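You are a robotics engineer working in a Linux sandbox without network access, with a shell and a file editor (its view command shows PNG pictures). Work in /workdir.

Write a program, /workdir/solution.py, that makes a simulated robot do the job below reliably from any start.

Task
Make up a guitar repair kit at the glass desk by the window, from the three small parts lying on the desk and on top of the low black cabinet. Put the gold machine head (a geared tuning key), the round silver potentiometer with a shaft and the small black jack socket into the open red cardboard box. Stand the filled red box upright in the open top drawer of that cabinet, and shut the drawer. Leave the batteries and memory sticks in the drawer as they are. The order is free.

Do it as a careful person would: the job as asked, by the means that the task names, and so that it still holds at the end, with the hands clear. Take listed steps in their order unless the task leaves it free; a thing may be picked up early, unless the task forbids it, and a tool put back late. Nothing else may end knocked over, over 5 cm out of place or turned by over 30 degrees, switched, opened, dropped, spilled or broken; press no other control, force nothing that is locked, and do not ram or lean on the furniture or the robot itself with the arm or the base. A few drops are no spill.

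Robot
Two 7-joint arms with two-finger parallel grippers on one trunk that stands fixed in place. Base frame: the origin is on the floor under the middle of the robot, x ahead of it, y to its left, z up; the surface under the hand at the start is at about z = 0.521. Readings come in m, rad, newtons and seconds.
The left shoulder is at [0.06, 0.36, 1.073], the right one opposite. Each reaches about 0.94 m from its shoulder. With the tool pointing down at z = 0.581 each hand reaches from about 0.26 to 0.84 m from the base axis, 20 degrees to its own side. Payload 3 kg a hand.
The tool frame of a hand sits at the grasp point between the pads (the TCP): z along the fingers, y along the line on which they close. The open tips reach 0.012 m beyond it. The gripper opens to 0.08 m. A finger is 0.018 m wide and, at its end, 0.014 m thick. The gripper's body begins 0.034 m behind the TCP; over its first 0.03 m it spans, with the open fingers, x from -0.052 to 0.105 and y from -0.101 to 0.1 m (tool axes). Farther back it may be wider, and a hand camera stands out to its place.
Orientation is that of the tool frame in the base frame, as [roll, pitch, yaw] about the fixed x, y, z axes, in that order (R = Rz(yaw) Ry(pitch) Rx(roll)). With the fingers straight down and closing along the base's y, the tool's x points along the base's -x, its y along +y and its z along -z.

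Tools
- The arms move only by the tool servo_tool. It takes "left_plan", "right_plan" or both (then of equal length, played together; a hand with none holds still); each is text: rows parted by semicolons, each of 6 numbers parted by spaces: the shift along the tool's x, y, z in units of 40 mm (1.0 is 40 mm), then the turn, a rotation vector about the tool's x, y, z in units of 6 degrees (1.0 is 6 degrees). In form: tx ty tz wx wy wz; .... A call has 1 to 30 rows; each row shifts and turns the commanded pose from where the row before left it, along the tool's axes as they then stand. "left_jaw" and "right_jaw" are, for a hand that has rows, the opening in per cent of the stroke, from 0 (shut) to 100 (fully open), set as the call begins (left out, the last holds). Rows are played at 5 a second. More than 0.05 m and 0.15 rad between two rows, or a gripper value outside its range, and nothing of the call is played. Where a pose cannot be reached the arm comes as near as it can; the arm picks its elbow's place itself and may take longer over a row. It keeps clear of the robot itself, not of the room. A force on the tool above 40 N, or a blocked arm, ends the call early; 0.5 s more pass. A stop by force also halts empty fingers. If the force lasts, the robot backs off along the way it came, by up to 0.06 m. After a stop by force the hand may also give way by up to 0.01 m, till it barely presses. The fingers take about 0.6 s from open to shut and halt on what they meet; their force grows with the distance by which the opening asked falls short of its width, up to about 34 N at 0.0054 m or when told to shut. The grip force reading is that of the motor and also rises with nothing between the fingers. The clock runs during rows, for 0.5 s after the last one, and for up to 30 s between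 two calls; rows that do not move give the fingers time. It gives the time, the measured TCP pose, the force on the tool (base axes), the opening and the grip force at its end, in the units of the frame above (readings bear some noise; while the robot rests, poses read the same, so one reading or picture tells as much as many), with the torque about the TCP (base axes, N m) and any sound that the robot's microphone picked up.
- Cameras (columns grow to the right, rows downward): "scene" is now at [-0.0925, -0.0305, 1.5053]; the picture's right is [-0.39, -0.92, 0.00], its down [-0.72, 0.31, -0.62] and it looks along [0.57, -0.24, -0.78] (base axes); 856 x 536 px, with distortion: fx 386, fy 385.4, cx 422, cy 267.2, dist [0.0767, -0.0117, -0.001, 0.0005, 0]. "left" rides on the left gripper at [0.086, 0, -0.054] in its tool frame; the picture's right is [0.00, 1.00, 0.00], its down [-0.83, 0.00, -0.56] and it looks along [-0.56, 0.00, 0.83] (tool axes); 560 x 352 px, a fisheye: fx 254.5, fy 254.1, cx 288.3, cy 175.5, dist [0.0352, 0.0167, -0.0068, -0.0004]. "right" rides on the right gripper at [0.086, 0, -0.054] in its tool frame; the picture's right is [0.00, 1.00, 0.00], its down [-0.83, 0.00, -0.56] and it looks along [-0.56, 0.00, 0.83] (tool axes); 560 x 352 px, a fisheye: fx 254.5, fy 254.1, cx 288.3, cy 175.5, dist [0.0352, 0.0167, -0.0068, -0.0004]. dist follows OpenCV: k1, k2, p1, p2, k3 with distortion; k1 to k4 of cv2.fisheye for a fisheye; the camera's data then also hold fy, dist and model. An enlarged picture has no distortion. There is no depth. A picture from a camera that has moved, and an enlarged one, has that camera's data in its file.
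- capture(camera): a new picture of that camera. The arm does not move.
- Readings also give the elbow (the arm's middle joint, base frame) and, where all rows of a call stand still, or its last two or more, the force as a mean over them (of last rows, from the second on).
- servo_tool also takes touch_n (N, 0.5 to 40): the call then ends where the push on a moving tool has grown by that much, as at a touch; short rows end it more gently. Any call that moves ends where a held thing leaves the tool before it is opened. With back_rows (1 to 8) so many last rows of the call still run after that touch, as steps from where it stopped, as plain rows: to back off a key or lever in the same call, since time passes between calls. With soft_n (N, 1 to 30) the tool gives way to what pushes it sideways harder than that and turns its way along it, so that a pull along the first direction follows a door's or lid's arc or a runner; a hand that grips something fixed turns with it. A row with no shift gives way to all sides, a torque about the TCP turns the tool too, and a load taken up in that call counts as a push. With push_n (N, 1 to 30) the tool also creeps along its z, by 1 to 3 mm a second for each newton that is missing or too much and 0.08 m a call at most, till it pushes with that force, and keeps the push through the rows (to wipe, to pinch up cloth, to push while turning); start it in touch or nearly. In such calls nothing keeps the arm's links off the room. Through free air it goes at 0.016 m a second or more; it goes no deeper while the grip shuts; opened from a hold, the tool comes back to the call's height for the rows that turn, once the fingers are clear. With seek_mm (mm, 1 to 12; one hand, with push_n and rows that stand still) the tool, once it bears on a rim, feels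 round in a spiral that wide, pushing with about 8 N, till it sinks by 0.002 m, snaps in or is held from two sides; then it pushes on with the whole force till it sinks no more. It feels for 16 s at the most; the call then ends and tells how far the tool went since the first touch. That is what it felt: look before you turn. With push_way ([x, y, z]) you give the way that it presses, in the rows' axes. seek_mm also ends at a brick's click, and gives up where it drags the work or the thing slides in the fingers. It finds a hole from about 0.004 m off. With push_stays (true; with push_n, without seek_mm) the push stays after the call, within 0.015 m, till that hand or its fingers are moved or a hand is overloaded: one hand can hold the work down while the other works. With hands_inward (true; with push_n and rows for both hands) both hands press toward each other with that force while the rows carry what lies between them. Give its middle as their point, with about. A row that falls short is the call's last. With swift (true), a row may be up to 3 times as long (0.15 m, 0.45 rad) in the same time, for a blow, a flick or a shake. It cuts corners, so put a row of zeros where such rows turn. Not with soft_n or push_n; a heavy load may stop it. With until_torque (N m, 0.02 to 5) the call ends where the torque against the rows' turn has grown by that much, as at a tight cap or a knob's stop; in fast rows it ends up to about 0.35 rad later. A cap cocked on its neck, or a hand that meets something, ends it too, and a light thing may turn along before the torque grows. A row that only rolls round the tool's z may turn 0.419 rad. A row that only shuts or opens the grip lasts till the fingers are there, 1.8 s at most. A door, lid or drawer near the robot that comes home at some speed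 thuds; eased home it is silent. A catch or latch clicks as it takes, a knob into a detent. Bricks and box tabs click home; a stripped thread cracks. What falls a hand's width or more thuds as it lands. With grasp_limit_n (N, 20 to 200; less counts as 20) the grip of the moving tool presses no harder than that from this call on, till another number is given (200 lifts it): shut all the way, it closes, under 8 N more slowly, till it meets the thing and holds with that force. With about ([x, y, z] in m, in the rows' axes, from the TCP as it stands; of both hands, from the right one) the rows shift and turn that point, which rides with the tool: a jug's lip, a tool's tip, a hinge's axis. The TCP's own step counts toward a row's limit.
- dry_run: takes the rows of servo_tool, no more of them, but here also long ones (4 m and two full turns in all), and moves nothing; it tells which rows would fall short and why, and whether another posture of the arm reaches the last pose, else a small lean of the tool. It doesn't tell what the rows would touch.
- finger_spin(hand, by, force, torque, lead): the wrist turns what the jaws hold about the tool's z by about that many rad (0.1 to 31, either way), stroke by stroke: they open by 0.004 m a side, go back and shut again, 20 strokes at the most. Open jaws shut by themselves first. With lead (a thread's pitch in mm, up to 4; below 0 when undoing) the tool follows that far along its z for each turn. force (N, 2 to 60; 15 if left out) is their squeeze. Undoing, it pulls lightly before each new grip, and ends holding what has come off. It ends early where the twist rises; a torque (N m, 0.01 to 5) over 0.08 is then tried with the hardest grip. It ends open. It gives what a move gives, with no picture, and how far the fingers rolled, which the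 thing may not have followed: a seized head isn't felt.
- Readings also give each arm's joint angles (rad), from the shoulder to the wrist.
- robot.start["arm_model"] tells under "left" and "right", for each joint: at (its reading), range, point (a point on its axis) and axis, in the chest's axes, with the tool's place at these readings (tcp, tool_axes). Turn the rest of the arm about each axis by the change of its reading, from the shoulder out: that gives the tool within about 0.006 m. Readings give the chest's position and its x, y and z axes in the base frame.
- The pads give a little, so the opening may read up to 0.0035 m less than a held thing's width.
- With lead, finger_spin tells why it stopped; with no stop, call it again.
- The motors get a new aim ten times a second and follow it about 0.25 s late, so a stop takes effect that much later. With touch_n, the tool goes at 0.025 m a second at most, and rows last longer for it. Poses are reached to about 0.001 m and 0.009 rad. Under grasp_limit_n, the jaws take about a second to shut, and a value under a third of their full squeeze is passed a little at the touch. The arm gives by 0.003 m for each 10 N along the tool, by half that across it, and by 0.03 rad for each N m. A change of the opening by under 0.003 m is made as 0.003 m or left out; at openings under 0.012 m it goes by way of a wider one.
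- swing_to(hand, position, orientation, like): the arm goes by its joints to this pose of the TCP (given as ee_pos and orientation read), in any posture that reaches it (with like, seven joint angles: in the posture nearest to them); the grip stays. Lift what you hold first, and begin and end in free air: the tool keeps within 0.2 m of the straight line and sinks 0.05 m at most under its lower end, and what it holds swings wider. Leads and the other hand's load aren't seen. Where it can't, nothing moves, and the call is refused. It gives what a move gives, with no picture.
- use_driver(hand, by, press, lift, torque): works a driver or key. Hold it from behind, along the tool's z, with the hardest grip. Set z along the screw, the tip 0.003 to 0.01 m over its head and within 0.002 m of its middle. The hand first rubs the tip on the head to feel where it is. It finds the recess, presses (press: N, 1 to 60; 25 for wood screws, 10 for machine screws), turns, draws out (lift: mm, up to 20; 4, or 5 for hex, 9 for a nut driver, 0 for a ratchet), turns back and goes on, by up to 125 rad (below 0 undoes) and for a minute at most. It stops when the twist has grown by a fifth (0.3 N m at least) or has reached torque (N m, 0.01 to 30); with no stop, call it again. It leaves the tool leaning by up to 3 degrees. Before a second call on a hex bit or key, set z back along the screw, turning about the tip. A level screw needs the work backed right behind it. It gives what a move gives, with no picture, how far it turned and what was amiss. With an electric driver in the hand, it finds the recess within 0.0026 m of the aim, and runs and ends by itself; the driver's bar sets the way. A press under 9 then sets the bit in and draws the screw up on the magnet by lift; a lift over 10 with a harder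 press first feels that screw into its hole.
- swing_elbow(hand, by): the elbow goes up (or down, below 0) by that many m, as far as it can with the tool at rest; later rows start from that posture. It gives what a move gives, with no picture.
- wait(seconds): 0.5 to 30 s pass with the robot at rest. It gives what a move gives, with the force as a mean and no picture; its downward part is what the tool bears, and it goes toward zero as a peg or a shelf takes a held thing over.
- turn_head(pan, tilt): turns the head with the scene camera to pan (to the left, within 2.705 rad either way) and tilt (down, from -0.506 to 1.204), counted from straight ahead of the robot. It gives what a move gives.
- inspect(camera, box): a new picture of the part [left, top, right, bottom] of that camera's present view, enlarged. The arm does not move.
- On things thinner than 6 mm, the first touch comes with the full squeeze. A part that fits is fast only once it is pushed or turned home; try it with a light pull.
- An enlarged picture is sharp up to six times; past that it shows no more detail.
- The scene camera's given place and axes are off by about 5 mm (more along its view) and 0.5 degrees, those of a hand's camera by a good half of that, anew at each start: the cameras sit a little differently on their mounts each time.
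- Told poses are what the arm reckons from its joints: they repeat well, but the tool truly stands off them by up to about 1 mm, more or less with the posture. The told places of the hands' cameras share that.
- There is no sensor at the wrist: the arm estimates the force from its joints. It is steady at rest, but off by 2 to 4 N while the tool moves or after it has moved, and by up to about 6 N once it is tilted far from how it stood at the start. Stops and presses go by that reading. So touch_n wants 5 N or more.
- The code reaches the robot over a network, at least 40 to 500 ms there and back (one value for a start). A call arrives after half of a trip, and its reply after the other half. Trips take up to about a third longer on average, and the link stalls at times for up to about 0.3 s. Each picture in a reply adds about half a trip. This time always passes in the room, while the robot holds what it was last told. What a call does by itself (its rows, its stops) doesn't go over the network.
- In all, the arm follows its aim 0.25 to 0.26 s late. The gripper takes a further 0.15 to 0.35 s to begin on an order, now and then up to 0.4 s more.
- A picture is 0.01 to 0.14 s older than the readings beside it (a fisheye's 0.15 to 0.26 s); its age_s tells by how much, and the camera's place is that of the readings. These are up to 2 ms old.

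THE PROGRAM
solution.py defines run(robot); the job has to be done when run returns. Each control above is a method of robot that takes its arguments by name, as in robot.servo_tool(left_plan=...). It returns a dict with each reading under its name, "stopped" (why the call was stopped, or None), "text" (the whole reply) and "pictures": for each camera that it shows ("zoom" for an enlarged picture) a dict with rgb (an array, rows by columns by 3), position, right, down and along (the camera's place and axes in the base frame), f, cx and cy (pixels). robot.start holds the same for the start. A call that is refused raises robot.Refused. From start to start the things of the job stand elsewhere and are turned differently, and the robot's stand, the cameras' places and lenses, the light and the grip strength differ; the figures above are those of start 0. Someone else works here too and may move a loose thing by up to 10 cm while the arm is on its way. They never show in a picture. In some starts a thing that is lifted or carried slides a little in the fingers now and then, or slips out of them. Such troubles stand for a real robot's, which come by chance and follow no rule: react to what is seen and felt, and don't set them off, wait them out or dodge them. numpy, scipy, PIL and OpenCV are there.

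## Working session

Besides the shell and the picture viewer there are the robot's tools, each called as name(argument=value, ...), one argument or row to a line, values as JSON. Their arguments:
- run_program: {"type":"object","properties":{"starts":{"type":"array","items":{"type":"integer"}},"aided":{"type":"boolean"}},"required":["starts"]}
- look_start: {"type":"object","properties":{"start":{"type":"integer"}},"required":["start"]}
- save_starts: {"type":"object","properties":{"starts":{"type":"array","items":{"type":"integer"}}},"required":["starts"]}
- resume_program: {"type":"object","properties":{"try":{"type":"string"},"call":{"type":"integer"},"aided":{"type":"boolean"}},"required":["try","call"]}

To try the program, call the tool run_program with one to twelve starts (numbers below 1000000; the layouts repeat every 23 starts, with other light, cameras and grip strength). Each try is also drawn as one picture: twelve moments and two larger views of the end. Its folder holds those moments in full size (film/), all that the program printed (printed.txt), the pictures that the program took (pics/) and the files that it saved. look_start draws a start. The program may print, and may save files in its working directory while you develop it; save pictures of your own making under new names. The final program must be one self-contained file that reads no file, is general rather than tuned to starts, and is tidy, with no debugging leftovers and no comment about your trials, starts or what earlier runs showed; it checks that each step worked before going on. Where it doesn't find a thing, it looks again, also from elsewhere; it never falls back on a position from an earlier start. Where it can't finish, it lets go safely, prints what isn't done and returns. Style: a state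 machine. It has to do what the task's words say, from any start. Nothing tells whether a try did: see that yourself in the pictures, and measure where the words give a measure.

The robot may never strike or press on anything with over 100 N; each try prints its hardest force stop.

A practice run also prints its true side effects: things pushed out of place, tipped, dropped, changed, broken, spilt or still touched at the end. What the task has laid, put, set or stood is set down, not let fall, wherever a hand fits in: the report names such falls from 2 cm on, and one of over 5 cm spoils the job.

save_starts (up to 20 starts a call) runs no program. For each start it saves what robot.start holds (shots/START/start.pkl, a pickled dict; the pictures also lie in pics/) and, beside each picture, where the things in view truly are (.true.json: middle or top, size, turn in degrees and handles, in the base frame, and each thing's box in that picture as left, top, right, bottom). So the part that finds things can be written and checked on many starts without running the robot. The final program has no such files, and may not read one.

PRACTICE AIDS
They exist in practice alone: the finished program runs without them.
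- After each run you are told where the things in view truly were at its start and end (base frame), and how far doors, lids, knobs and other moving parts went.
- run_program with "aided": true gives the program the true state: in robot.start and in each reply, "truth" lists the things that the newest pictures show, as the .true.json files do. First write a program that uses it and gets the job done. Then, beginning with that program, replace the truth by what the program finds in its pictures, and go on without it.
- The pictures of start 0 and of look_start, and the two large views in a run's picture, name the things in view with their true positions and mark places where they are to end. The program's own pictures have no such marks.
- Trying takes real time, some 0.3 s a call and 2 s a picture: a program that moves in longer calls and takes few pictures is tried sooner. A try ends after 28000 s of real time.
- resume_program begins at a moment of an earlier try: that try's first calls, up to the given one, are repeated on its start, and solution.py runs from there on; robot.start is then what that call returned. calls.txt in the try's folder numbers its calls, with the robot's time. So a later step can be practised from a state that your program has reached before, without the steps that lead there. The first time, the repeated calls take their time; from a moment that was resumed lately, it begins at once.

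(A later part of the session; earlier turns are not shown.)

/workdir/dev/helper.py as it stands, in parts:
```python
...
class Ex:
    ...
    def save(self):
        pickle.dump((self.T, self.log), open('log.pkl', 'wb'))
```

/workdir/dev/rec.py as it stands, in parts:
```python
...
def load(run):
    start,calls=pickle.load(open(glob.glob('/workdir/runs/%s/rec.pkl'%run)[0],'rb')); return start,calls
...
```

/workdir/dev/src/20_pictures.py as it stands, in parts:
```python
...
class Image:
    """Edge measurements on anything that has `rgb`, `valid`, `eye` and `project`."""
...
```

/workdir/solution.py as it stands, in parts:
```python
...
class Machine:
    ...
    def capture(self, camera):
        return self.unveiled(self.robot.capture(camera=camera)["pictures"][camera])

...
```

```bash
cd /workdir; sed -n 1560,1890p solution.py
```

```text
        self.scan(self.machine.picture_of(spot, self.room.tile), spot)

    def scan_by_hand(self, spot, tried):
        for hand in self.nearest_hands(spot):
            if self.move_to_see(hand, spot, 0.28, tried):
                self.scan(self.machine.picture_of(spot, self.room.tile, hand), spot)
                return

    def move_to_see(self, hand, spot, distance, tried):
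        """Bring a hand's camera over a spot, and tell whether that could be done."""
        there = [thing for thing in self.placed() if np.linalg.norm(thing.spot - spot) < 0.02]
        posture = vantage(hand, spot, distance, self.scenery(), self.scenery(*there), tried)
        if posture is not None:
            self.clear_for(hand)
            hand.set_jaws(JAW_STROKE)
            hand.travel(posture, self.obstacles(hand))
            tried.append(hand.camera().eye)
        return posture is not None

    def close_up(self, thing, hand):
        return self.machine.picture_of(thing.spot, thing.shape.radius + thing.leeway, hand)

    def look_at(self, thing, hand):
        """The best match for a thing at its place, or else a clear one round about."""
        here = self.match(thing, [self.close_up(thing, hand)], thing.spot, thing.leeway)
        if here.score > SURE:
            return here
        others = self.sightings([thing], self.machine.capture(hand.name), thing.spot)
        return next((other for other in others if other.score > SURE), here)

    def measure(self, thing, hand):
        """Measure a thing's pose.

        In glare or shade a free hand looks again from other sides. A part that may lie any way up is judged
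        from three sides together, as a mirror image in the glass can pass for it from one.
        """
        eyes = [hand.camera().eye]

        def from_elsewhere():
            return not hand.load and len(eyes) < 3 and self.move_to_see(hand, thing.spot, 0.2, eyes)

        if len(thing.rests) > 1:
            views = [self.close_up(thing, hand)]
            while from_elsewhere():
                views.append(self.close_up(thing, hand))
            best, least = self.match(thing, views, thing.spot, thing.leeway), LIKELY
        else:
            best, least = self.look_at(thing, hand), LIKELY if thing is self.box else (LIKELY + SURE) / 2
            while best.score <= SURE and from_elsewhere():
                best = max(best, self.look_at(thing, hand), key=score_of)
        if best.score < least:
            thing.empty_spots.append(thing.spot)
            thing.lose(tumbled=False)
            raise Setback(f"the {thing.name} is not where it was")
        thing.confirmed_at(best.pose)

    def view_cabinet(self, hand):
        """Measure anew where the cabinet stands; gives the views taken."""
        room = self.room
        if not self.move_to_see(hand, apply(room.frame, [-0.03, 0, FRONT_Z]), 0.28, []):
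            return []
        self.machine.act("wait", seconds=0.5)
        views = [self.machine.capture(hand.name)]
        room.refine(views, 0.008)
        return views

    # ---- places and obstacles

    def scenery(self, *without, drawer=True, margin=0.012):
        """Everything that an arm must keep clear of, but for the other arm and the given things."""
        held = [hand.load.thing for hand in self.hands if hand.load]
        things = [thing.obstacle() for thing in self.placed() if thing not in (*without, *held)]
        bases = [capsule(hand.shoulder - 0.4 * UP, hand.shoulder - 0.13 * UP, 0.075) for hand in self.hands]
        return (grown(self.room.fixtures(), margin) + self.room.furniture() + self.room.drawer() * drawer
                + grown(things, 0.6 * margin) + PLATFORM + bases)

    def obstacles(self, hand, *without, **options):
        other = self.other(hand)
        return self.scenery(*without, **options) + other.skeleton(other.joints)

    def other(self, hand):
        return self.hands[hand is self.hands[0]]

    def nearest_hands(self, spot):
        return sorted(self.hands, key=lambda hand: np.linalg.norm(spot - hand.shoulder))

    def taker(self, part, fillers):
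        """The hand for a part: one that reaches both it and the box with ease, or else the nearer one."""
        hands = self.nearest_hands(part.spot)
        easy = [hand for hand in hands if hand in fillers and np.linalg.norm(part.spot - hand.shoulder) < 0.85]
        return easy[0] if easy and not part.failed_grips else hands[0]

    def box_grip(self, hand, goals, obstacles):
        """The best grip on the box with which the hand can also stand it at one of the goals."""
        grips = box_grips(hand, self.box.pose, box_holds(), obstacles)
        return next((grip for grip in grips[:6] + grips[6::12]
                     if set_downs(hand, np.linalg.inv(grip.pose) @ self.box.pose, goals, obstacles)), None)

    def assign_staging(self, goals):
        """Choose the hand that is to take the box to one of the goals, and tell whether there is one."""
        for hand in self.nearest_hands(self.box.spot):
            if len(goals) and self.box_grip(hand, goals, self.scenery(self.box)):
                self.hand, self.goals = hand, goals
                return True
        return False

    def drawer_places(self):
        """Poses of the box in the free front part of the drawer, the neatest first."""
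        x, y, headings = grid([0, 0.025, -0.025], [0, 0.03, -0.03], np.radians([0, 180, 90, 270, 45, 135, 225, 315])).T
        places = self.room.frame @ level(headings, np.c_[x + 0.15 - self.room.opening, y, np.full_like(x, DRAWER_Z)])
        return places[[self.in_drawer(T, 0.02) for T in places]]

    def in_box(self, T, point=(0, 0, 0)):
        return apply(np.linalg.inv(self.box.pose) @ T, point)

    def in_drawer(self, T, margin=-0.005):
        return bool(abs(T[2, 3] - DRAWER_Z) < 0.01 and self.room.inset(apply(T, BOX.corners), DRAWER_Z).min() > margin)

    def staging_places(self, needs, tasks):
        """Free poses for the box on the desk that serve all these needs, the easiest for the hands first."""
        x, y, headings = grid(np.arange(-0.07, 0.2, 0.03), np.arange(0.29, 0.9, 0.04), np.arange(6) * np.pi / 6).T
        places = self.room.frame @ level(headings, np.c_[x, y, np.full_like(x, DESK_Z)])
        others = self.room.fixtures() + [part.obstacle() for part in self.parts if part.pose is not None]
        outline = apply(places, BOX.points[::8])
        free = (self.room.inset(outline, DESK_Z).min(1) > 0.02) & (clearance(as_balls(outline), others) > 0.05)
        for hand, approaches in needs:
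            free &= (hand.shortfall(places[:, None] @ approaches) < -0.015).any(1)
        places = places[free]
        strain = np.max([np.linalg.norm(places[:, :3, 3] - hand.shoulder, axis=1) for hand, _ in needs], 0)
        cost = np.maximum(strain, 0.68) + 0.1 * np.linalg.norm(places[:, :3, 3] - self.box.spot, axis=1)
        places = places[np.argsort(cost + sum(2 * intrusion(hand, part, places) for part, hand in tasks))[:30]]
        for hand, approaches in needs:
            places = places[serves(hand, places, approaches, self.scenery(self.box))]
        return np.stack([places, places @ END_FOR_END], 1).reshape(-1, 4, 4)

    # ---- moving

    def park(self, *hands):
        """Fold the arms away to their own sides."""
        for hand in hands:
            poses = hand.round_shoulder(hand.side * np.radians([50, 40, 60, 30, 70, 20]), 0.38, 0.03)
            q, room = hand.workable(poses[:, None], hand.bulk(), self.scenery())
            if hand.effort(q).min() > 0.1:
                hand.travel(q[np.minimum(room, 0.05).argmax()], self.obstacles(hand))

    def clear_for(self, hand):
        self.park(self.other(hand))

    @staticmethod
    def is_at(hand, T):
        return gap(hand.pose, T) < 0.025 and swivel(hand.pose, T) < 0.3 and hand.track([T], hand.joints) is not None

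    def hover_over(self, hand, thing, plan):
        """Go over a thing and look, until the grip planned from the last good look starts where the hand is."""
        self.clear_for(hand)
        grip = plan()
        if grip:
            self.approach(hand, thing, grip)
        if grip or self.move_to_see(hand, thing.spot, 0.2, []):
            self.measure(thing, hand)
            for _ in range(3):
                grip, spot = plan(), thing.spot
                if grip is None:
                    break
                if self.is_at(hand, grip.hover):
                    return grip
                self.approach(hand, thing, grip)
                sighting = self.look_at(thing, hand)
                if sighting.score > SURE:
                    thing.found_at(sighting.pose)
                hover, down = shifted(np.array([grip.hover, grip.pose]), thing.spot - spot)
                if gap(down, grip.pose) < 0.007 and hand.shortfall(down) < 0:
                    return replace(grip, hover=hover, pose=down)
        thing.failed_grips.append(hand.pose)
        thing.out_of_reach = np.linalg.norm(thing.spot - hand.shoulder) > 0.93
        thing.given_up = len(thing.failed_grips) > 4
        raise Setback(f"the {hand.name} hand has no grip on the {thing.name}")

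    def approach(self, hand, thing, grip):
        hand.set_jaws(grip.opening)
        try:
            hand.travel(grip.posture, self.obstacles(hand))
        except Setback:
            thing.failed_grips.append(grip.pose)
            raise

    def take(self, hand, thing, grip):
        """Go down round a thing and shut the jaws; on the box only so far at first that a miss can't tip it."""
        hand.move(grip.hover, 0.01, **{f"{hand.name}_jaw": 100 * grip.opening / JAW_STROKE})
        hand.way_out = grip.hover
        hand.move(grip.pose, 0.005, touch_n=8)
        if gap(hand.pose, grip.pose) > 0.004:
            self.let_be(hand, thing, grip, "met something above")
        for opening, force in ((grip.width - 0.011, 25), (0, 25)) if thing is self.box else ((0, 200),):
            hand.set_jaws(opening, grasp_limit_n=force)
            if hand.opening < 0.002:
                thing.empty_spots.append(thing.spot)
            if hand.opening < 0.002 or abs(hand.opening - grip.width) > 0.006:
                self.let_be(hand, thing, grip, "missed")
        hand.load = Load(thing, grip, hand.pose, hand.opening)

    @staticmethod
    def let_be(hand, thing, grip, why):
        hand.set_jaws(grip.opening)
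        thing.lose(tumbled=bool(thing.failed_grips) or thing.pose[2, 2] < 0.99)
        thing.failed_grips.append(grip.pose)
        raise Setback(f"the fingers {why} the {thing.name}")

    def check_load(self, hand):
        """If the load has gone, note where it may have landed."""
        if hand.load and not hand.holds():
            thing, T = hand.load.thing, hand.pose @ hand.load.seat
            if thing is not self.box and self.box.pose is not None:
                thing.left_at_box = bool((np.abs(self.in_box(T, thing.shape.middle)[:2]) < np.add(RIM, 0.03)).all())
            if thing is self.box:
                hand.way_out = shifted(hand.pose, 0.05 * UP)
            self.note_release(hand)
            thing.lose(tumbled=apply(T, thing.shape.corners)[:, 2].min() > thing.spot[2] + 0.035)
            raise Setback(f"the {thing.name} slipped from the fingers")

    def note_release(self, hand):
        """A load that leaves the hand comes to lie under it; one let go below the box's rim is packed."""
        thing, T, hand.load = hand.load.thing, hand.pose @ hand.load.seat, None
        lowest = apply(T, thing.shape.corners)[:, 2].min()
        thing.confirmed_at(shifted(T, (self.room.under(T[:3, 3])[2] - lowest) * UP))
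        if thing is not self.box and self.box.pose is not None:
            middle = self.in_box(T, thing.shape.middle)
            if (np.abs(middle) < (*RIM, BOX_HEIGHT)).all():
                self.inside.append(middle[0])
                thing.packed, thing.pose = True, None

    def lift(self, hand):
        self.haul(hand, between(hand.pose, shifted(hand.pose, CARRY_GAP * UP), 0.005))
        hand.way_out = None

    def haul(self, hand, poses):
        stopped = hand.follow(poses)
        self.check_load(hand)
        if stopped or gap(hand.pose, poses[-1]) > 0.01:
            raise Setback(f"the {hand.name} hand was held up with the {hand.load.thing.name}")

    def carry(self, hand, ways):
        """Take the load to the start of the first of these ways that it can be carried to.

        The box narrows toward its rim, so the opening tells if it has slid. That is checked while it can
        still be set down.
        """
        load = hand.load
        for way in ways[:8]:
            for line in self.room.lanes(hand.pose, way.hover):
                poses = hand.carriage(hand.joints, line, hand.bulk(), self.obstacles(hand), load.thing is self.box)
                if poses is None:
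                    continue
                leaving = next((i for i, T in enumerate(poses) if self.landing(hand, T) is None), None)
                if load.thing is self.box and leaving is not None:
                    self.haul(hand, poses[:max(leaving, 1)])
                    if hand.opening < load.width - 0.0025 and load.thing.retakes < MOST_RETAKES:
                        load.thing.retakes += 1
                        raise Setback("the red box has slid in the fingers")
                self.haul(hand, poses[leaving if load.thing is self.box else 0:])
                return way
        load.thing.failed_grips.append(load.grip.pose)
        raise Setback(f"there is no way to carry the {load.thing.name}")

    def landing(self, hand, T):
        """The tool pose just below T at which the load stands freely on a surface, or None."""
        points = apply(T, hand.load.balls[:, :3])
        height = self.room.under(points.mean(0))[2]
        drop = points[:, 2].min() - height
        free = clearance(as_balls(points - (drop - 0.005) * UP), self.scenery()) > 0
        borne = drop < 0.03 and self.room.inset(points, height).min() > 0.005
        return shifted(T, -drop * UP) if free and borne else None

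    def move_box(self, hand, goals):
        """Take the box across its width and stand it at one of the goals."""
        box = self.box
        self.take(hand, box, self.hover_over(hand, box, lambda: self.box_grip(hand, goals, self.obstacles(hand, box))))
        self.lift(hand)
        self.stand_box(hand, goals)

    def stand_box(self, hand, goals):
        way = self.carry(hand, set_downs(hand, hand.load.seat, goals, self.obstacles(hand)))
        self.set_down(hand, way.pose, JAW_STROKE)
        self.measure(self.box, hand)
        if self.in_drawer(self.box.pose):
            self.view_cabinet(hand)

    def sweep(self, hand, part, stroke):
        """Feel for the surface with the box, make the stroke just above it, and swing back."""
        hand.move(shifted(stroke.pose, -0.01 * UP), 0.003, touch_n=6)
        self.check_load(hand)
        stops = shifted(np.r_[stroke.pose[None], stroke.onward], ((hand.pose - stroke.pose)[2, 3] + RAKE_GAP) * UP)
        hand.follow(through([hand.pose, *stops], 0.004, 0.03), touch_n=10)
        shift = apply(hand.pose @ np.linalg.inv(stops[1]), part.spot) - part.spot
        part.confirmed_at(shifted(part.pose, shift * [1, 1, 0]))
        part.failed_grips = part.failed_grips[:-1]
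        self.haul(hand, between(hand.pose, stroke.hover, 0.008, 0.06))

    def set_down(self, hand, T, opening):
        """Lower the load until it stands, with the tool at about pose T; then let go."""
        hand.way_out = shifted(backed(T, 0.04), 0.05 * UP)
        hand.move(shifted(T, -0.008 * UP), 0.003, touch_n=6)
        self.check_load(hand)
        self.let_go(hand, opening)

    def put_back(self, hand):
        """Set the load down where it is if there is room, or else where it was taken."""
        grip = hand.load.grip
        if hand.way_out is not None and gap(hand.pose, grip.pose) > 0.05:
            hand.move(hand.way_out, 0.01)
        hand.way_out = None
        try:
            if self.landing(hand, hand.pose) is None and gap(hand.pose, grip.pose) > 0.03:
                self.carry(hand, [replace(grip, hover=shifted(grip.pose, CARRY_GAP * UP))])
        except Setback as trouble:
            print(f"put_back: {trouble}")
        if hand.load:
            lowest = apply(hand.pose, hand.load.balls[:, :3])[:, 2].min()
            self.set_down(hand, shifted(hand.pose, (self.room.under(hand.pose[:3, 3])[2] - lowest) * UP), grip.opening)

    def let_go(self, hand, opening):
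        """Open the jaws and leave by the way out."""
        if hand.load:
            self.note_release(hand)
        hand.set_jaws(opening)
        way_out, hand.way_out = hand.way_out, None
        hand.move(way_out, 0.012)


def run(robot):
    Job(robot).run()
```

```bash
cd /workdir; python - <<'E'
from PIL import Image
import json
d='runs/042_start156/pics/'
names=['109_zoom','121_right','125_zoom','137_right','143_right','148_zoom']
ims=[Image.open(d+n+'.png').convert('RGB') for n in names]
W=Image.new('RGB',(3*620,2*440))
for i,im in enumerate(ims):
    im=im.copy(); im.thumbnail((620,440)); W.paste(im,((i%3)*620,(i//3)*440))
W.save('dev/v156.png')
for n in names:
    try: print(n, json.load(open(d+n+'.json')))
    except Exception as e: print(n,e)
E
ls runs/042_start156/pics | grep -v png | head -5
```

```text
109_zoom {'position': [0.6944, -0.3528, 0.8696], 'right': [-0.5865, 0.81, 0.0042], 'down': [0.6691, 0.4817, 0.5659], 'along': [0.4564, 0.3346, -0.8245], 'f': 490.2, 'cx': 286.1, 'cy': 370.7, 'age_s': 0.174}
121_right {'position': [0.7576, -0.2659, 0.9682], 'right': [-1.0, 0.0007, 0.0022], 'down': [0.0012, 0.9677, 0.252], 'along': [-0.0019, 0.252, -0.9677], 'f': 254.5, 'cx': 288.3, 'cy': 175.5, 'fy': 254.1, 'dist': [0.0352, 0.0167, -0.0068, -0.0004], 'model': 'fisheye', 'age_s': 0.191}
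125_zoom {'position': [0.6835, -0.31, 0.8696], 'right': [-0.5542, 0.8325, 0.0024], 'down': [0.6885, 0.4567, 0.5635], 'along': [0.4679, 0.3139, -0.8262], 'f': 492.5, 'cx': 284.7, 'cy': 371.0, 'age_s': 0.204}
137_right {'position': [0.7556, -0.2288, 0.9685], 'right': [-1.0, -0.0032, 0.0006], 'down': [-0.003, 0.9688, 0.2478], 'along': [-0.0014, 0.2478, -0.9688], 'f': 254.5, 'cx': 288.3, 'cy': 175.5, 'fy': 254.1, 'dist': [0.0352, 0.0167, -0.0068, -0.0004], 'model': 'fisheye', 'age_s': 0.18}
143_right {'position': [0.6941, -0.0959, 0.9425], 'right': [0.8658, 0.5004, 0.0019], 'down': [0.4139, -0.7184, 0.5592], 'along': [0.2811, -0.4833, -0.8291], 'f': 254.5, 'cx': 288.3, 'cy': 175.5, 'fy': 254.1, 'dist': [0.0352, 0.0167, -0.0068, -0.0004], 'model': 'fisheye', 'age_s': 0.205}
148_zoom {'position': [0.6703, -0.3489, 1.0424], 'right': [-0.8658, 0.5003, -0.0006], 'down': [0.4119, 0.7135, 0.5669], 'along': [0.284, 0.4905, -0.8238], 'f': 333.3, 'cx': 308.5, 'cy': 371.8, 'age_s': 0.187}
000_left.json
000_right.json
000_scene.json
009_scene.json
010_zoom.json
```

View /workdir/dev/v156.png

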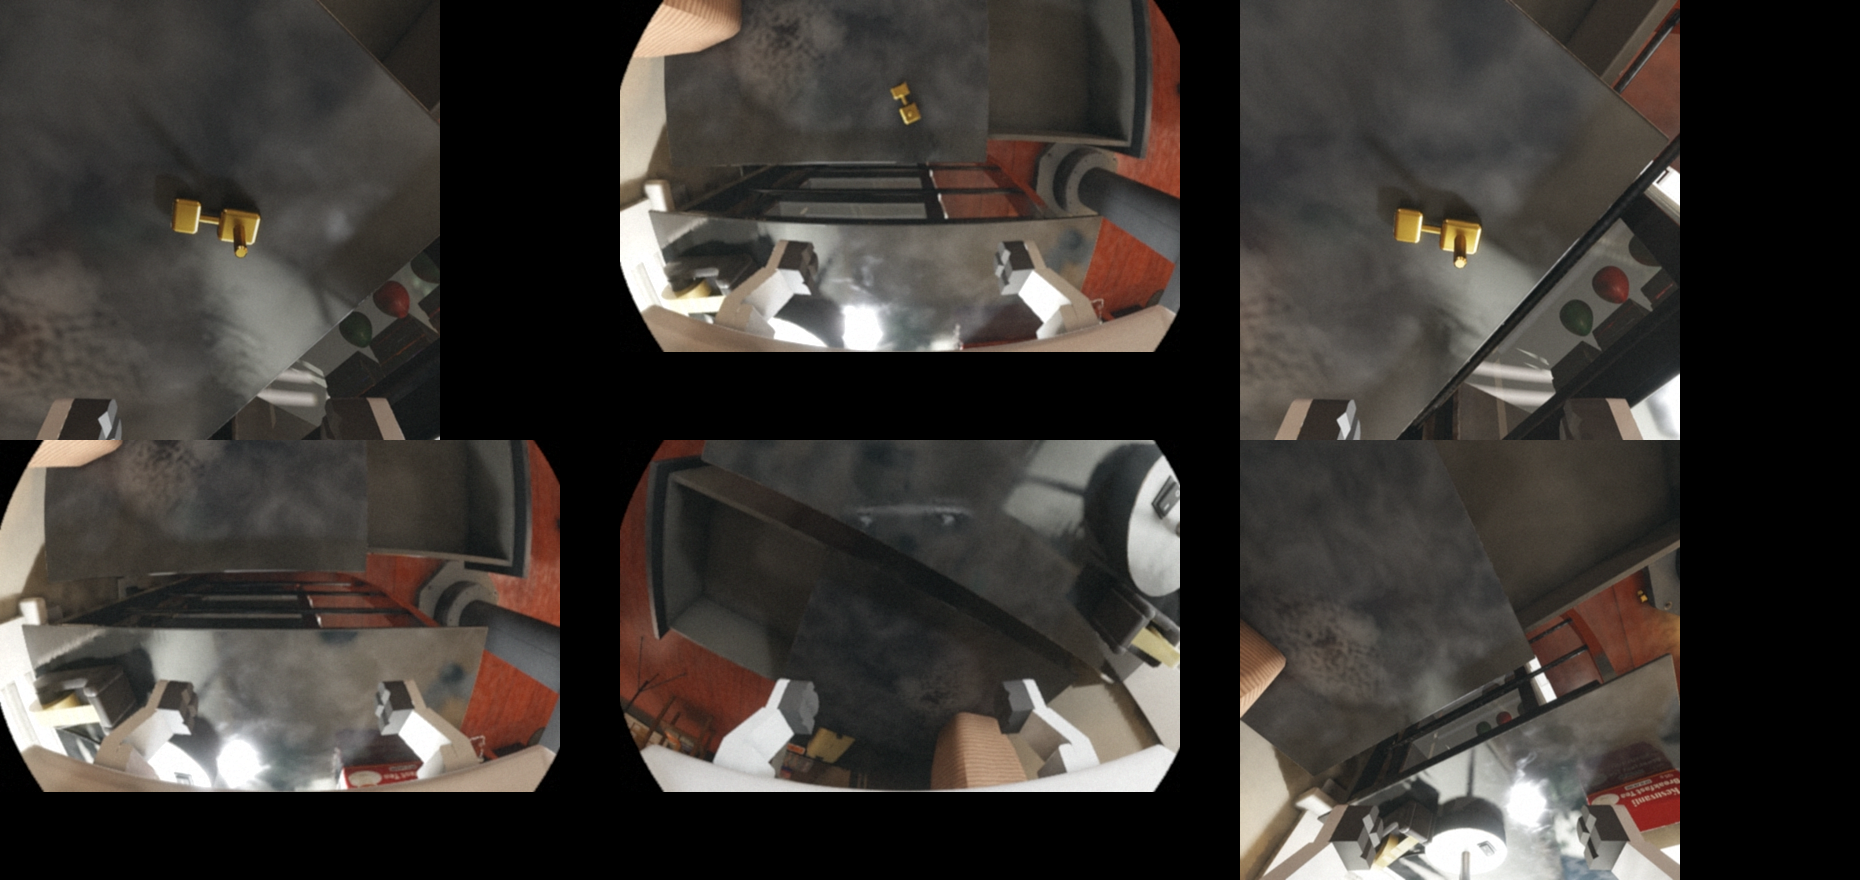

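```bash
cd /workdir; sed -n 700,858p solution.py; cat > dev/stub_where.py <<'E'
def run(robot):
    s = robot.start
    print({k: s[k] for k in ("right_ee_pos", "right_grip_width", "stopped")})
    for c in ("right", "scene"):
        for t in robot.capture(camera=c).get("truth") or []:
            if any(w in t["name"] for w in ("machine head", "tea box", "cabinet", "desk", "drawer")):
                print(c, {k: t[k] for k in t if k in ("name", "centre", "top", "size", "yaw")})
E
cp dev/stub_where.py solution.py
```

```text
            blocked = [(a, b) for a, b in zip(chain, chain[1:]) if clearance(self.balls(
                np.linspace(nodes[a], nodes[b], round(25 * cost[a, b])), in_hand), obstacles).min() < margin]
            if not blocked:
                return nodes[chain]
            for a, b in blocked:
                cost[a, b] = cost[b, a] = 0
        return None


# ---------------------------------------------------------------- the room

# Room frame: on the floor under the middle of the cabinet's front edge, x toward the window, y to the left.
DESK_Z, CABINET_Z, DRAWER_Z, FRONT_Z = 0.750, 0.690, 0.521, 0.666
DESK_TOP = (-0.133, 0.452, 0.224, 1.185)
CABINET_TOP = (0.0, 0.441, -0.179, 0.179)
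ROOM_EDGES = np.array([[[x0, y0, z], [x1, y1, z]] for x0, y0, x1, y1, z in (
    (0, -0.179, 0, 0.179, CABINET_Z), (0, 0.179, 0.44, 0.179, CABINET_Z), (0, -0.179, 0.40, -0.179, CABINET_Z),
    (0.441, 0.04, 0.441, 0.179, CABINET_Z), (-0.133, 0.224, 0.35, 0.224, DESK_Z), (0.452, 0.5, 0.452, 1.1, DESK_Z),
    (-0.133, 0.224, -0.133, 0.66, DESK_Z), (-0.133, 0.66, -0.133, 1.1, DESK_Z),
    (-0.2, 0.156, -0.01, 0.156, 0.648), (-0.2, -0.156, -0.01, -0.156, 0.648))])
DRAWER_EDGES = np.array([[[x, -0.17, FRONT_Z], [x, 0.17, FRONT_Z]] for x in (0.002, 0.02)]
                        + [[[0.002, y, 0.5], [0.002, y, FRONT_Z]] for y in (-0.174, 0.174)]
                        + [[[0.02, y, 0.648], [0.36, y, 0.648]] for y in (-0.156, 0.156)])
TILE = 0.18


def dotted(lines):
    """Points along straight lines, and the direction at each."""
    runs = [np.linspace(a, b, round(np.linalg.norm(b - a) / 0.008)) for a, b in lines]
    return np.vstack(runs), np.vstack([np.tile(unit(run[-1] - run[0]), (len(run), 1)) for run in runs])


class Room:
    """Where the furniture stands, and how far the drawer is open."""

    def __init__(self, views):
        self.frame, self.lead = self.register(views)
        self.refine(views, 0.02)
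        self.opening = self.measure_drawer(views)

    @staticmethod
    def register(views):
        """The room frame whose level edges fit the views best, and by how much it beats all others."""
        cell, radius, fields = 0.005, 1.6, {}
        for z in set(ROOM_EDGES[:, 0, 2]):
            plans = [Plan(view, [0, 0, z], radius, cell) for view in views]
            fields[z] = smooth(np.float32(sum(plan.edges for plan in plans) * min(1, 3 / len(views))), 1.0)
        points, n = plans[0].points * [1, 1, 0], plans[0].half
        guesses = []
        for heading in np.radians(np.arange(-180, 180, 1.5)):
            spin = cv2.getRotationMatrix2D((n, n), math.degrees(heading), 1)
            facing = np.float32([math.cos(2 * heading), math.sin(2 * heading)])
            turned = {z: cv2.warpAffine(field @ facing, spin, points.shape[:2]) for z, field in fields.items()}
            score = np.where(points[..., 0] > 0, 0, np.float32(-9))
            for a, b in ROOM_EDGES:
                size = np.maximum(1, np.abs(b - a)[:2] / cell).astype(int)
                line = cv2.blur(turned[a[2]], tuple(size)) * (1 if size[1] > size[0] else -1)
                score += np.roll(np.minimum(line, 0.6), -np.round((a + b)[1::-1] / 2 / cell).astype(int), (0, 1))
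            best = np.unravel_index(score.argmax(), score.shape)
            guesses.append((score[best], level(heading, turn(UP, heading) @ points[best])))
        score, frame = max(guesses, key=lambda guess: guess[0])
        return frame, score - max(s for s, T in guesses if np.abs(T - frame).max() > 0.08)

    def refine(self, views, span):
        points, along = dotted(ROOM_EDGES)
        for scale, blur in ((1, 2.0), (0.4, 1.2), (0.15, 0.8)):
            poses = nudged(self.frame, scale * moves_within(span, span, 1.5 * span))
            self.frame = poses[sum(view.support(poses, points, along, blur).sum(1) for view in views).argmax()]

    def measure_drawer(self, views, felt=None):
        """The opening that fits the views best; one near the `felt` opening counts for more."""
        points, along = dotted(DRAWER_EDGES)
        openings = np.arange(0, 0.36, 0.002)
        poses = self.frame @ pose(p=openings[:, None] * [-1, 0, 0])
        support = sum(view.support(poses, points, along, 0.8) for view in views) - 0.04 * len(views)
        scores = (support * (points[:, 0] - openings[:, None] < 0.003)).sum(1)
        if felt is not None:
            scores[np.abs(openings - felt) < 0.02] *= 1.6
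        return float(openings[scores.argmax()])

    def local(self, points):
        return apply(np.linalg.inv(self.frame), points)

    def surfaces(self):
        """Bounds and height of every surface on which a thing may lie."""
        return [(DESK_TOP, DESK_Z), (CABINET_TOP, CABINET_Z), ((0.02 - self.opening, 0.0, -0.149, 0.149), DRAWER_Z)]

    def inset(self, points, height):
        """How far the points lie inside the bounds of the surface at about this height."""
        bounds = min(self.surfaces(), key=lambda surface: abs(surface[1] - height))[0]
        x, y = np.moveaxis(self.local(points)[..., :2], -1, 0)
        return np.min([x - bounds[0], bounds[1] - x, y - bounds[2], bounds[3] - y], 0)

    def lanes(self, start, goal):
        """Straight and bowed lines of poses from start to goal, first those that keep best over the surfaces.

        A wide turn may also be made the other way round.
        """
        line = between(start, goal, 0.018, 0.1)
        done = np.arange(1, len(line) + 1) / len(line)
        arc = np.sin(np.pi * done)[:, None] * min(gap(start, goal), 0.4) * unit(np.cross((goal - start)[:3, 3], UP))
        slew = Rotation.from_matrix(goal[:3, :3] @ start[:3, :3].T).as_rotvec()[2]
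        laps = [0, -np.sign(slew)] if abs(slew) > 2 else [0]
        lines = [pose(turn(UP, 2 * np.pi * lap * done) @ line[:, :3, :3], line[:, :3, 3] + bow * arc)
                 for bow in (0, 0.12, -0.12, 0.25, -0.25, 0.4, -0.4) for lap in laps]

        def risk(poses):
            points = poses[:, :3, 3]
            inset = np.max([self.inset(points, z) for _, z in self.surfaces()], 0)
            return np.linalg.norm(np.diff(points, axis=0), axis=1) @ (1 + 4 * np.exp(-inset[1:] / 0.04))

        return sorted(lines, key=risk)

    def under(self, point):
        """The spot below a point on the nearest surface."""
        return np.r_[point[:2], max((z for _, z in self.surfaces()), key=lambda z: self.inset(point, z))]

    @property
    def tile(self):
        """Half the side of the square along the base's axes that covers a tile."""
        return TILE * np.abs(self.frame[:2, 0]).sum()

    def tiles(self):
        """Spots whose surroundings cover the surfaces between them."""
        spots = [grid(*(low + (np.arange(n) + 0.5) * (high - low) / n for low, high in (bounds[:2], bounds[2:])
                        for n in [math.ceil((high - low) / (2 * TILE))]), [z]) for bounds, z in self.surfaces()]
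        return apply(self.frame, np.vstack(spots))

    def fixtures(self):
        """What stands on and beside the surfaces."""
        F = self.frame
        lamp = [slab(0.2, 0.3, 0.352, 0.452, 0.7, 0.775, F, 0.022),
                capsule([0.25, 0.402, 0.78], [0.25, 0.402, 1.13], 0.015, F),
                capsule([0.25, 0.09, 1.095], [0.25, 0.75, 1.16], 0.018, F),
                capsule([0.25, 0.78, 1.15], [0.25, 0.84, 1.15], 0.07, F)]
        tape_dispenser = [slab(0.25, 0.42, 0.27, 0.34, 0.7, 0.84, F)]
        vase = [slab(0.31, 0.365, -0.052, 0.002, 0.69, 0.8, F, 0.02),
                slab(0.298, 0.376, -0.064, 0.014, 0.77, 0.93, F, 0.02),
                capsule([0.335, -0.03, 1.07], [0.335, -0.03, 1.3], 0.13, F)]
        shelf = [slab(0.028, 0.066, -0.277, -0.236, 0, 1.6, F),
                 slab(0.028, 0.5, -1.2, -0.236, 0, 0.815, F),
                 slab(0.028, 0.5, -1.2, -0.27, 0, 1.6, F)]
        wall_and_screen = [slab(0.46, 1.0, -2, 2, 0, 2.5, F), slab(-0.6, 0.5, 1.3, 2.0, 0, 1.5, F)]
        return lamp + tape_dispenser + vase + shelf + wall_and_screen

    def furniture(self):
        """The desk, the cabinet and the desk's side wing."""
        return [slab(*bounds, 0, top, self.frame)
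                for bounds, top in ((DESK_TOP, DESK_Z), (CABINET_TOP, CABINET_Z), ((-0.9, 0.46, 1.05, 2.0), 0.77))]

    def drawer(self, opening=None):
        """Front, handle, walls and floor of the drawer."""
        F = self.frame @ pose(p=[-(self.opening if opening is None else opening), 0, 0])
        return [slab(0.002, 0.02, -0.174, 0.174, 0.498, FRONT_Z, F), slab(-0.025, 0.002, -0.05, 0.07, 0.615, 0.635, F),
                slab(0.02, 0.4, 0.149, 0.162, 0.5, 0.648, F), slab(0.02, 0.4, -0.162, -0.149, 0.5, 0.648, F),
                slab(0.02, 0.4, -0.15, 0.15, 0.5, DRAWER_Z, F), slab(0.28, 0.4, -0.15, 0.15, 0.5, DRAWER_Z + 0.025, F)]


# ---------------------------------------------------------------- the robot
```

resume_program(
  try="runs/042_start156",
  call=107,
  aided=true,
)

```text
start 156: the program ran to its end; ended at 213 s after 2 calls; force stops 0; side effects: machinehead on the floor; picture: runs/044_start156/film.png
truly, at the start (base frame, m): spare machine head middle [0.759, -0.31, 0.708], turned 26.0 degrees; tea box middle [0.621, 0.053, 0.789], turned -4.0 degrees; two hundred fifty k potentiometer middle [0.597, 0.292, 0.765], turned -99.0 degrees; jack socket middle [0.729, 0.218, 0.758], turned -55.0 degrees; vcab top [0.579, -0.388, 0.521], turned -90.0 degrees; vase cabinet top drawer middle [0.52, -0.388, 0.563], slid to 0.3 (shut 0.0, open 0.328); desk lamp arm middle [0.913, 0.139, 1.136], turned to -0.0 degrees (shut -25.0, open 20.0)
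truly, at the end (base frame, m): spare machine head middle [0.249, 0.047, 0.008], turned 179.0 degrees; tea box middle [0.621, 0.053, 0.789], turned -4.0 degrees; two hundred fifty k potentiometer middle [0.642, 0.055, 0.768], turned 56.0 degrees; jack socket middle [0.608, 0.051, 0.761], turned -4.0 degrees; vcab top [0.579, -0.388, 0.521], turned -90.0 degrees; vase cabinet top drawer middle [0.52, -0.388, 0.563], slid to 0.3 (shut 0.0, open 0.328); desk lamp switch middle [0.871, 0.014, 0.791], turned to 7.0 degrees (shut -7.0, open 7.0); desk lamp middle [0.913, 0.014, 0.933], turned 0.0 degrees; tape dispenser middle [1.004, -0.078, 0.786], turned 10.0 degrees; memory stick middle [0.73, -0.296, 0.525], turned -89.0 degrees; memory stick middle [0.73, -0.32, 0.525], turned -92.0 degrees; memory stick middle [0.732, -0.344, 0.525], turned -91.0 degrees; memory stick middle [0.731, -0.368, 0.525], turned -92.0 degrees; vase middle [1.012, -0.416, 0.81], turned 8.0 degrees; nine volt battery middle [0.75, -0.442, 0.543], turned -82.0 degrees; egg shaker middle [0.737, -0.023, 0.488], turned -91.0 degrees
truly, parts that move: vase cabinet top drawer slides from 0 (shut) to 328 (open) mm: 300 at the start, 300 to 300 on the way, 300 at the end; desk lamp arm turns from -25 (shut) to 20 (open) degrees: -0 at the start, -0 to -0 on the way, -0 at the end; printer power button slides from 0 (shut) to 2 (open) mm: -0 at the start, -0 to -0 on the way, -0 at the end; desk lamp switch turns from -7 (shut) to 7 (open) degrees: 7 at the start, 7 to 7 on the way, 7 at the end; inner tower top drawer slides from 0 (shut) to 296 (open) mm: 0 at the start, 0 to 0 on the way, 0 at the end; outer tower top drawer slides from 0 (shut) to 296 (open) mm: 0 at the start, 0 to 0 on the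 way, 0 at the end
{'right_ee_pos': [0.7515, -0.1983, 0.7995], 'right_grip_width': 0.0, 'stopped': 'stopped in row 6 (right hand): the held thing left the tool; the commanded pose is now the measured one'}
right {'name': 'spare machine head', 'centre': [0.463, -0.039, 0.088], 'size': [0.018, 0.043, 0.036], 'yaw': -60.0}
right {'name': 'tea box', 'centre': [0.621, 0.053, 0.789], 'size': [0.14, 0.066, 0.078], 'yaw': -4.0}
right {'name': 'vase cabinet top drawer', 'centre': [0.52, -0.388, 0.563]}
right {'name': 'desk lamp switch', 'centre': [0.871, 0.014, 0.791]}
right {'name': 'desk lamp', 'centre': [0.913, 0.014, 0.933], 'size': [0.144, 0.144, 0.365], 'yaw': 0.0}
scene {'name': 'spare machine head', 'centre': [0.249, 0.05, 0.009], 'size': [0.018, 0.043, 0.036], 'yaw': 179.0}
scene {'name': 'tea box', 'centre': [0.621, 0.053, 0.789], 'size': [0.14, 0.066, 0.078], 'yaw': -4.0}
scene {'name': 'vase cabinet top drawer', 'centre': [0.52, -0.388, 0.563]}
scene {'name': 'desk lamp switch', 'centre': [0.871, 0.014, 0.791]}
scene {'name': 'desk lamp', 'centre': [0.913, 0.014, 0.933], 'size': [0.144, 0.144, 0.365], 'yaw': 0.0}
```

```bash
cd /workdir; cp dev/final_v2.py solution.py; cmp solution.py dev/final_v2.py && echo restored
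```

```text
restored
```

```bash
cd /workdir; cat runs/042_start153/printed.txt; wc -l runs/042_start153/calls.txt; awk '{printf "%s:%s:%s  ", $1,$2,substr($4,1,5)}' runs/042_start153/calls.txt; echo; sed -n 528,700p solution.py
```

```text
put_part: the jack socket slipped from the fingers
stow_box: the right hand was held up with the red box
The kit is in the drawer and the drawer is shut.
220 runs/042_start153/calls.txt
1:8.9:swing  2:10.5:swing  3:12.2:swing  4:14.6:swing  5:17.1:swing  6:18.8:turn_  7:19.1:captu  8:19.6:inspe  9:26.9:inspe  10:29.2:turn_  11:29.6:captu  12:30.1:inspe  13:32.2:turn_  14:32.5:captu  15:33.0:inspe  16:35.1:inspe  17:39.6:servo  18:41.3:swing  19:42.8:swing  20:44.7:swing  21:46.2:swing  22:47.7:swing  23:49.2:swing  24:50.5:wait  25:50.8:captu  26:52.4:servo  27:56.8:servo  28:58.8:servo  29:59.8:servo  30:61.2:servo  31:67.0:servo  32:68.9:servo  33:70.5:wait  34:71.9:servo  35:74.2:servo  36:75.5:wait  37:75.8:captu  38:79.0:servo  39:81.2:swing  40:83.2:swing  41:84.6:wait  42:84.9:inspe  43:85.7:captu  44:88.2:servo  45:90.3:swing  46:91.7:swing  47:93.2:swing  48:94.5:wait  49:94.9:inspe  50:98.2:servo  51:99.9:swing  52:101.4:swing  53:103.8:swing  54:105.2:wait  55:105.5:inspe  56:106.5:captu  57:108.5:servo  58:113.0:servo  59:114.8:servo  60:117.0:servo  61:119.0:servo  62:120.6:wait  63:122.4:servo  64:124.0:swing  65:125.5:swing  66:126.8:wait  67:127.2:captu  68:131.5:servo  69:133.7:swing  70:135.5:swing  71:136.8:wait  72:137.2:inspe  73:138.1:captu  74:140.8:servo  75:143.7:swing  76:146.5:swing  77:147.8:wait  78:148.2:inspe  79:151.0:servo  80:152.7:swing  81:154.1:wait  82:154.4:inspe  83:155.9:servo  84:160.4:servo  85:162.2:servo  86:163.7:servo  87:168.6:servo  88:169.9:wait  89:170.3:captu  90:171.8:servo  91:175.6:servo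  92:176.8:servo  93:179.0:servo  94:180.4:wait  95:180.7:captu  96:184.3:servo  97:186.5:swing  98:187.8:wait  99:188.2:inspe  100:191.4:servo  101:196.6:servo  102:198.6:servo  103:200.1:servo  104:204.5:servo  105:205.9:wait  106:206.2:captu  107:207.7:servo  108:212.3:servo  109:213.8:servo  110:216.2:servo  111:217.6:wait  112:217.9:captu  113:221.3:swing  114:223.2:swing  115:225.2:swing  116:227.1:swing  117:229.6:servo  118:231.3:swing  119:232.8:swing  120:234.3:swing  121:235.9:swing  122:237.7:swing  123:239.0:wait  124:239.3:inspe  125:242.3:servo  126:247.0:servo  127:248.8:servo  128:253.4:servo  129:255.1:servo  130:256.7:wait  131:258.1:servo  132:260.6:servo  133:263.5:servo  134:265.0:swing  135:266.4:swing  136:267.8:wait  137:268.1:inspe  138:271.0:servo  139:275.6:servo  140:277.3:servo  141:278.7:servo  142:285.1:servo  143:290.6:servo  144:295.8:servo  145:297.1:wait  146:297.5:captu  147:299.0:servo  148:303.5:servo  149:305.3:wait  150:307.0:servo  151:309.2:servo  152:310.6:wait  153:310.9:captu  154:313.5:servo  155:315.2:swing  156:316.7:swing  157:318.3:swing  158:319.7:swing  159:321.0:wait  160:321.3:captu  161:322.9:servo  162:327.2:servo  163:329.2:servo  164:330.2:servo  165:331.7:servo  166:334.4:servo  167:336.0:wait  168:337.3:servo  169:339.0:wait  170:340.4:servo  171:342.7:servo  172:344.2:servo  173:345.5:swing  174:346.8:wait  175:347.1:captu  176:349.1:servo  177:353.3:servo  178:355.6:servo  179:356.6:servo  180:358.0:servo  181:360.4:servo  182:365.2:servo  183:369.1:servo  184:371.7:servo  185:373.3:wait  186:374.8:servo  187:376.8:servo  188:378.2:wait  189:378.5:captu  190:379.2:captu  191:380.8:servo  192:383.5:swing  193:386.8:swing  194:388.2:wait  195:388.5:captu  196:390.1:servo  197:391.6:swing  198:393.0:swing  199:394.4:wait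  200:394.7:captu  201:399.2:servo  202:400.9:swing  203:402.4:swing  204:404.0:swing  205:408.4:servo  206:413.6:servo  207:418.6:servo  208:423.4:servo  209:427.9:servo  210:430.1:servo  211:431.7:servo  212:433.9:servo  213:435.9:servo  214:438.2:swing  215:440.4:swing  216:441.8:wait  217:442.1:captu  218:444.2:swing  219:445.8:swing  220:448.1:swing  


class Arm:
    """Kinematics and bulk of one arm."""

    def __init__(self, name, start):
        model = start["arm_model"][name]
        chest = pose(np.array(start["chest axes"]).T, start["chest position"])
        self.name, self.side = name, 1 if name == "left" else -1
        self.zero = np.array(model["at"])
        self.low, self.high = (np.array(model["range"]) + [0.06, -0.06]).T
        self.pivots = apply(chest, model["point"])
        self.axes = unit(np.array(model["axis"]) @ chest[:3, :3].T)
        self.tool = chest @ pose(Rotation.from_matrix(np.array(model["tool_axes"]).T).as_matrix(), model["tcp"])
        self.shoulder = self.pivots[0]
        shoulder, _, upper, elbow, wrist, _, flange = self.pivots
        fore = self.axes[4] * np.sign(self.axes[4] @ (wrist - elbow))
        bulge = -self.side * self.axes[5]
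        forearm = ((0.38, 0, 0.07), (0.31, 0, 0.07), (0.24, 0, 0.07), (0.18, 0.04, 0.06), (0.12, 0.07, 0.05),
                   (0.06, 0.08, 0.05), (0, 0.075, 0.06), (0, 0, 0.06))
        self.links = [
            (2, np.array([[*(shoulder + s * (upper - shoulder)), 0.075] for s in (0.5, 0.75, 1.0)]
                         + [[*(elbow + s * self.axes[3]), 0.07] for s in (-0.05, 0.05)])),
            (4, np.array([[*(wrist - back * fore + aside * bulge), radius] for back, aside, radius in forearm])),
            (5, np.array([[*(flange - s * self.tool[:3, 2]), 0.058] for s in (0.08, 0.14)]))]

    def motions(self, q):
        """The rigid motion of each link away from the model's posture."""
        T, out = np.eye(4), []
        for pivot, axis, angle in zip(self.pivots, self.axes, np.moveaxis(q - self.zero, -1, 0)):
            K = np.cross(np.eye(3), axis)
            R = np.eye(3) + np.sin(angle)[..., None, None] * K + (1 - np.cos(angle))[..., None, None] * (K @ K)
            T = T @ pose(R, pivot - R @ pivot)
            out.append(T)
        return out

    def forward(self, q):
        return self.motions(q)[-1] @ self.tool

    def balls(self, q, in_hand):
        motions = self.motions(q)
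        return np.concatenate([carried(motions[i], balls) for i, balls in self.links]
                              + [carried(motions[-1] @ self.tool, in_hand)], -2)

    def seed(self, targets):
        """Elbow-up postures from which to solve for the targets."""
        away = targets[:, :3, 3] - self.shoulder
        bearing = np.arctan2(away[:, 1], away[:, 0])
        q = np.tile([0.0, 0.4, 0.0, 1.7, 0.0, 0.8, 0.0], (len(targets), 1))
        q[:, 0] = -self.side * bearing
        roll = self.side * (np.arctan2(-targets[:, 0, 1], targets[:, 1, 1]) - bearing)
        middle = (self.low[6] + self.high[6]) / 2
        q[:, 6] = (roll - middle + np.pi) % (2 * np.pi) - np.pi + middle
        return np.clip(q, self.low, self.high)

    def solve(self, targets, q=None, rounds=60):
        """Joint angles for many tool poses, and whether each is reached."""
        tidy = 0.15 if q is None else 0.0
        q = self.seed(targets) if q is None else np.broadcast_to(q, (len(targets), 7)).copy()
        weight = np.array([1, 1, 1, 0.2, 0.2, 0.2])
        for i in range(rounds):
            motions = self.motions(q)
            T = motions[-1] @ self.tool
            spin = Rotation.from_matrix(targets[:, :3, :3] @ T[:, :3, :3].transpose(0, 2, 1)).as_rotvec()
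            error = np.c_[targets[:, :3, 3] - T[:, :3, 3], spin] * weight
            miss = np.linalg.norm(error, axis=1)
            if miss.max() < 2e-4 and not tidy:
                break
            axes = np.stack([M[:, :3, :3] @ a for M, a in zip(motions, self.axes)], 1)
            pivots = np.stack([apply(M, p[None])[:, 0] for M, p in zip(motions, self.pivots)], 1)
            J = (np.concatenate([np.cross(axes, T[:, None, :3, 3] - pivots), axes], 2) * weight).transpose(0, 2, 1)
            wish = -q * [0, 0, 1, 0, 0.3, 0, 0] * (tidy if i < rounds - 25 else 0)
            damping = (1e-5 + 0.05 * np.minimum(miss, 0.2))[:, None, None] * np.eye(6)
            for _ in range(2):
                rest = error[..., None] - J @ wish[..., None]
                step = wish + (J.transpose(0, 2, 1) @ np.linalg.solve(J @ J.transpose(0, 2, 1) + damping, rest))[..., 0]
                stuck = ((q <= self.low) & (step < 0)) | ((q >= self.high) & (step > 0))
                if not stuck.any():
                    break
                J, wish = J * ~stuck[:, None], wish * ~stuck
            step *= np.minimum(1, 0.4 / (np.abs(step).max(1, keepdims=True) + 1e-9))
            q = np.clip(q + step, self.low, self.high)
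        return q, miss < 8e-4

    def shortfall(self, targets):
        """How far each pose lies beyond the stretched arm (below 0: within)."""
        local = np.einsum("...ji,...j->...i", targets[..., :3, :3], self.shoulder - targets[..., :3, 3])
        local[..., 2] += WRIST_BACK
        local[..., :2] -= WRIST_SIDE * unit(local[..., :2])
        return np.linalg.norm(local, axis=-1) - STRETCH

    def round_shoulder(self, bearings, reach, rise):
        """Poses with the fingers down, on a level circle about the shoulder."""
        return pose(tool_axes(bearings), self.shoulder + turn(UP, bearings) @ [reach, 0, rise])

    def roll_left(self, q):
        """How far the wrist can still roll before it comes to an end."""
        return np.minimum(q[..., 6] - self.low[6], self.high[6] - q[..., 6])

    def skeleton(self, q):
        """The whole arm as an obstacle to the other one."""
        motions = self.motions(q)
        spine = [apply(motions[i], self.pivots[i]) for i in (0, 3, 4, 6)] + [self.forward(q)[:3, 3]]
        return [capsule(a, b, radius) for a, b, radius in zip(spine, spine[1:], (0.09, 0.1, 0.11, 0.11))]

    def workable(self, ways, in_hand, obstacles):
        """For many short ways of the tool: the posture in which each starts, and its least clearance."""
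        first, least = np.zeros((len(ways), 7)), np.full(len(ways), -1.0)
        near = np.flatnonzero((self.shortfall(ways) < 0).all(1))
        if len(near):
            q, least[near] = None, np.inf
            for i in range(ways.shape[1]):
                q, reached = self.solve(ways[near, i], q)
                room = clearance(self.balls(q, in_hand), obstacles)
                least[near] = np.minimum(least[near], np.where(reached & (self.roll_left(q) > 0.1), room, -1))
                first[near] = q if i == 0 else first[near]
        return first, least

    def track(self, poses, q):
        """The postures in which the arm follows the poses from posture q, or None if it can't."""
        path = [q]
        for T in poses:
            (q,), (reached,) = self.solve(T[None], q, 25)
            if not reached or np.abs(q - path[-1]).max() > 0.6 or self.roll_left(q) <= 0:
                return None
            path.append(q)

    def carriage(self, q, line, in_hand, obstacles, high):
        """Tool poses that take a load from posture q along a line, or None.

        The load goes just clear of what is under it; with `high` it also keeps to the level of the higher end.
        """
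        start, goal = self.forward(q), line[-1]
        lower, higher = sorted((start[2, 3], goal[2, 3]))
        heights = np.arange(higher if high else lower, higher + 0.24, 0.006)
        trials = shifted(line[:, None], (heights - line[:, 2, 3:])[..., None] * UP)
        room = np.minimum(clearance(carried(trials, in_hand), obstacles), CARRY_GAP - 0.002)
        least = ndimage.maximum_filter1d(heights[(room - 0.02 * heights).argmax(1)], 3)
        least = np.r_[start[2, 3], least, goal[2, 3]]
        arch = np.minimum(np.maximum.accumulate(least), np.maximum.accumulate(least[::-1])[::-1])
        stops = np.r_[start[None], line, goal[None]]
        stops[1:-1, 2, 3] = arch[1:-1]
        poses = through(stops, 0.022, 0.11)
        path = self.track(poses, q)
        if path is None:
            return None
        room = clearance(self.balls(path, in_hand), obstacles)
        return poses if room.min() > min(0.002, room[0] - 0.002, room[-1] - 0.002) else None

    def route(self, start, goal, in_hand, obstacles):
        """Postures between which straight joint moves keep clear of the obstacles, or None."""
        ends = np.array([start, goal])
        tightest = clearance(self.balls(ends, in_hand), obstacles).min()
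        margin = min(0.03, tightest - 0.2 * abs(tightest) - 0.001)
        bearings = np.radians(np.arange(-110, 111, 22))
        rings = [self.round_shoulder(bearings, *at) for at in ((0.36, 0.03), (0.5, -0.05), (0.6, -0.14))]
        nodes = [ends, self.solve(np.vstack(rings))[0]]
        nodes[1][:, 6] = ends[:, 6].mean()
        for q, T in zip(ends, self.forward(ends)):
            inward = unit((self.shoulder - T[:3, 3]) * [1, 1, 0])
            steps = grid([0, 0.08, 0.16], [0, 0.07, -0.07], [0.01, 0.06, 0.14]) @ [inward, np.cross(UP, inward), UP]
            nodes.append(self.solve(shifted(T, steps), q)[0])
        nodes = np.vstack(nodes)
        usable = clearance(self.balls(nodes, in_hand), obstacles) >= margin
        cost = (np.linalg.norm((nodes[:, None] - nodes) * JOINT_EFFORT, axis=2) + 0.2) * np.outer(usable, usable)
        for _ in range(400):
            before, chain = dijkstra(cost, indices=1, return_predecessors=True)[1], [0]
            if before[0] < 0:
                return None
            while chain[-1] != 1:
                chain.append(before[chain[-1]])
            blocked = [(a, b) for a, b in zip(chain, chain[1:]) if clearance(self.balls(
```

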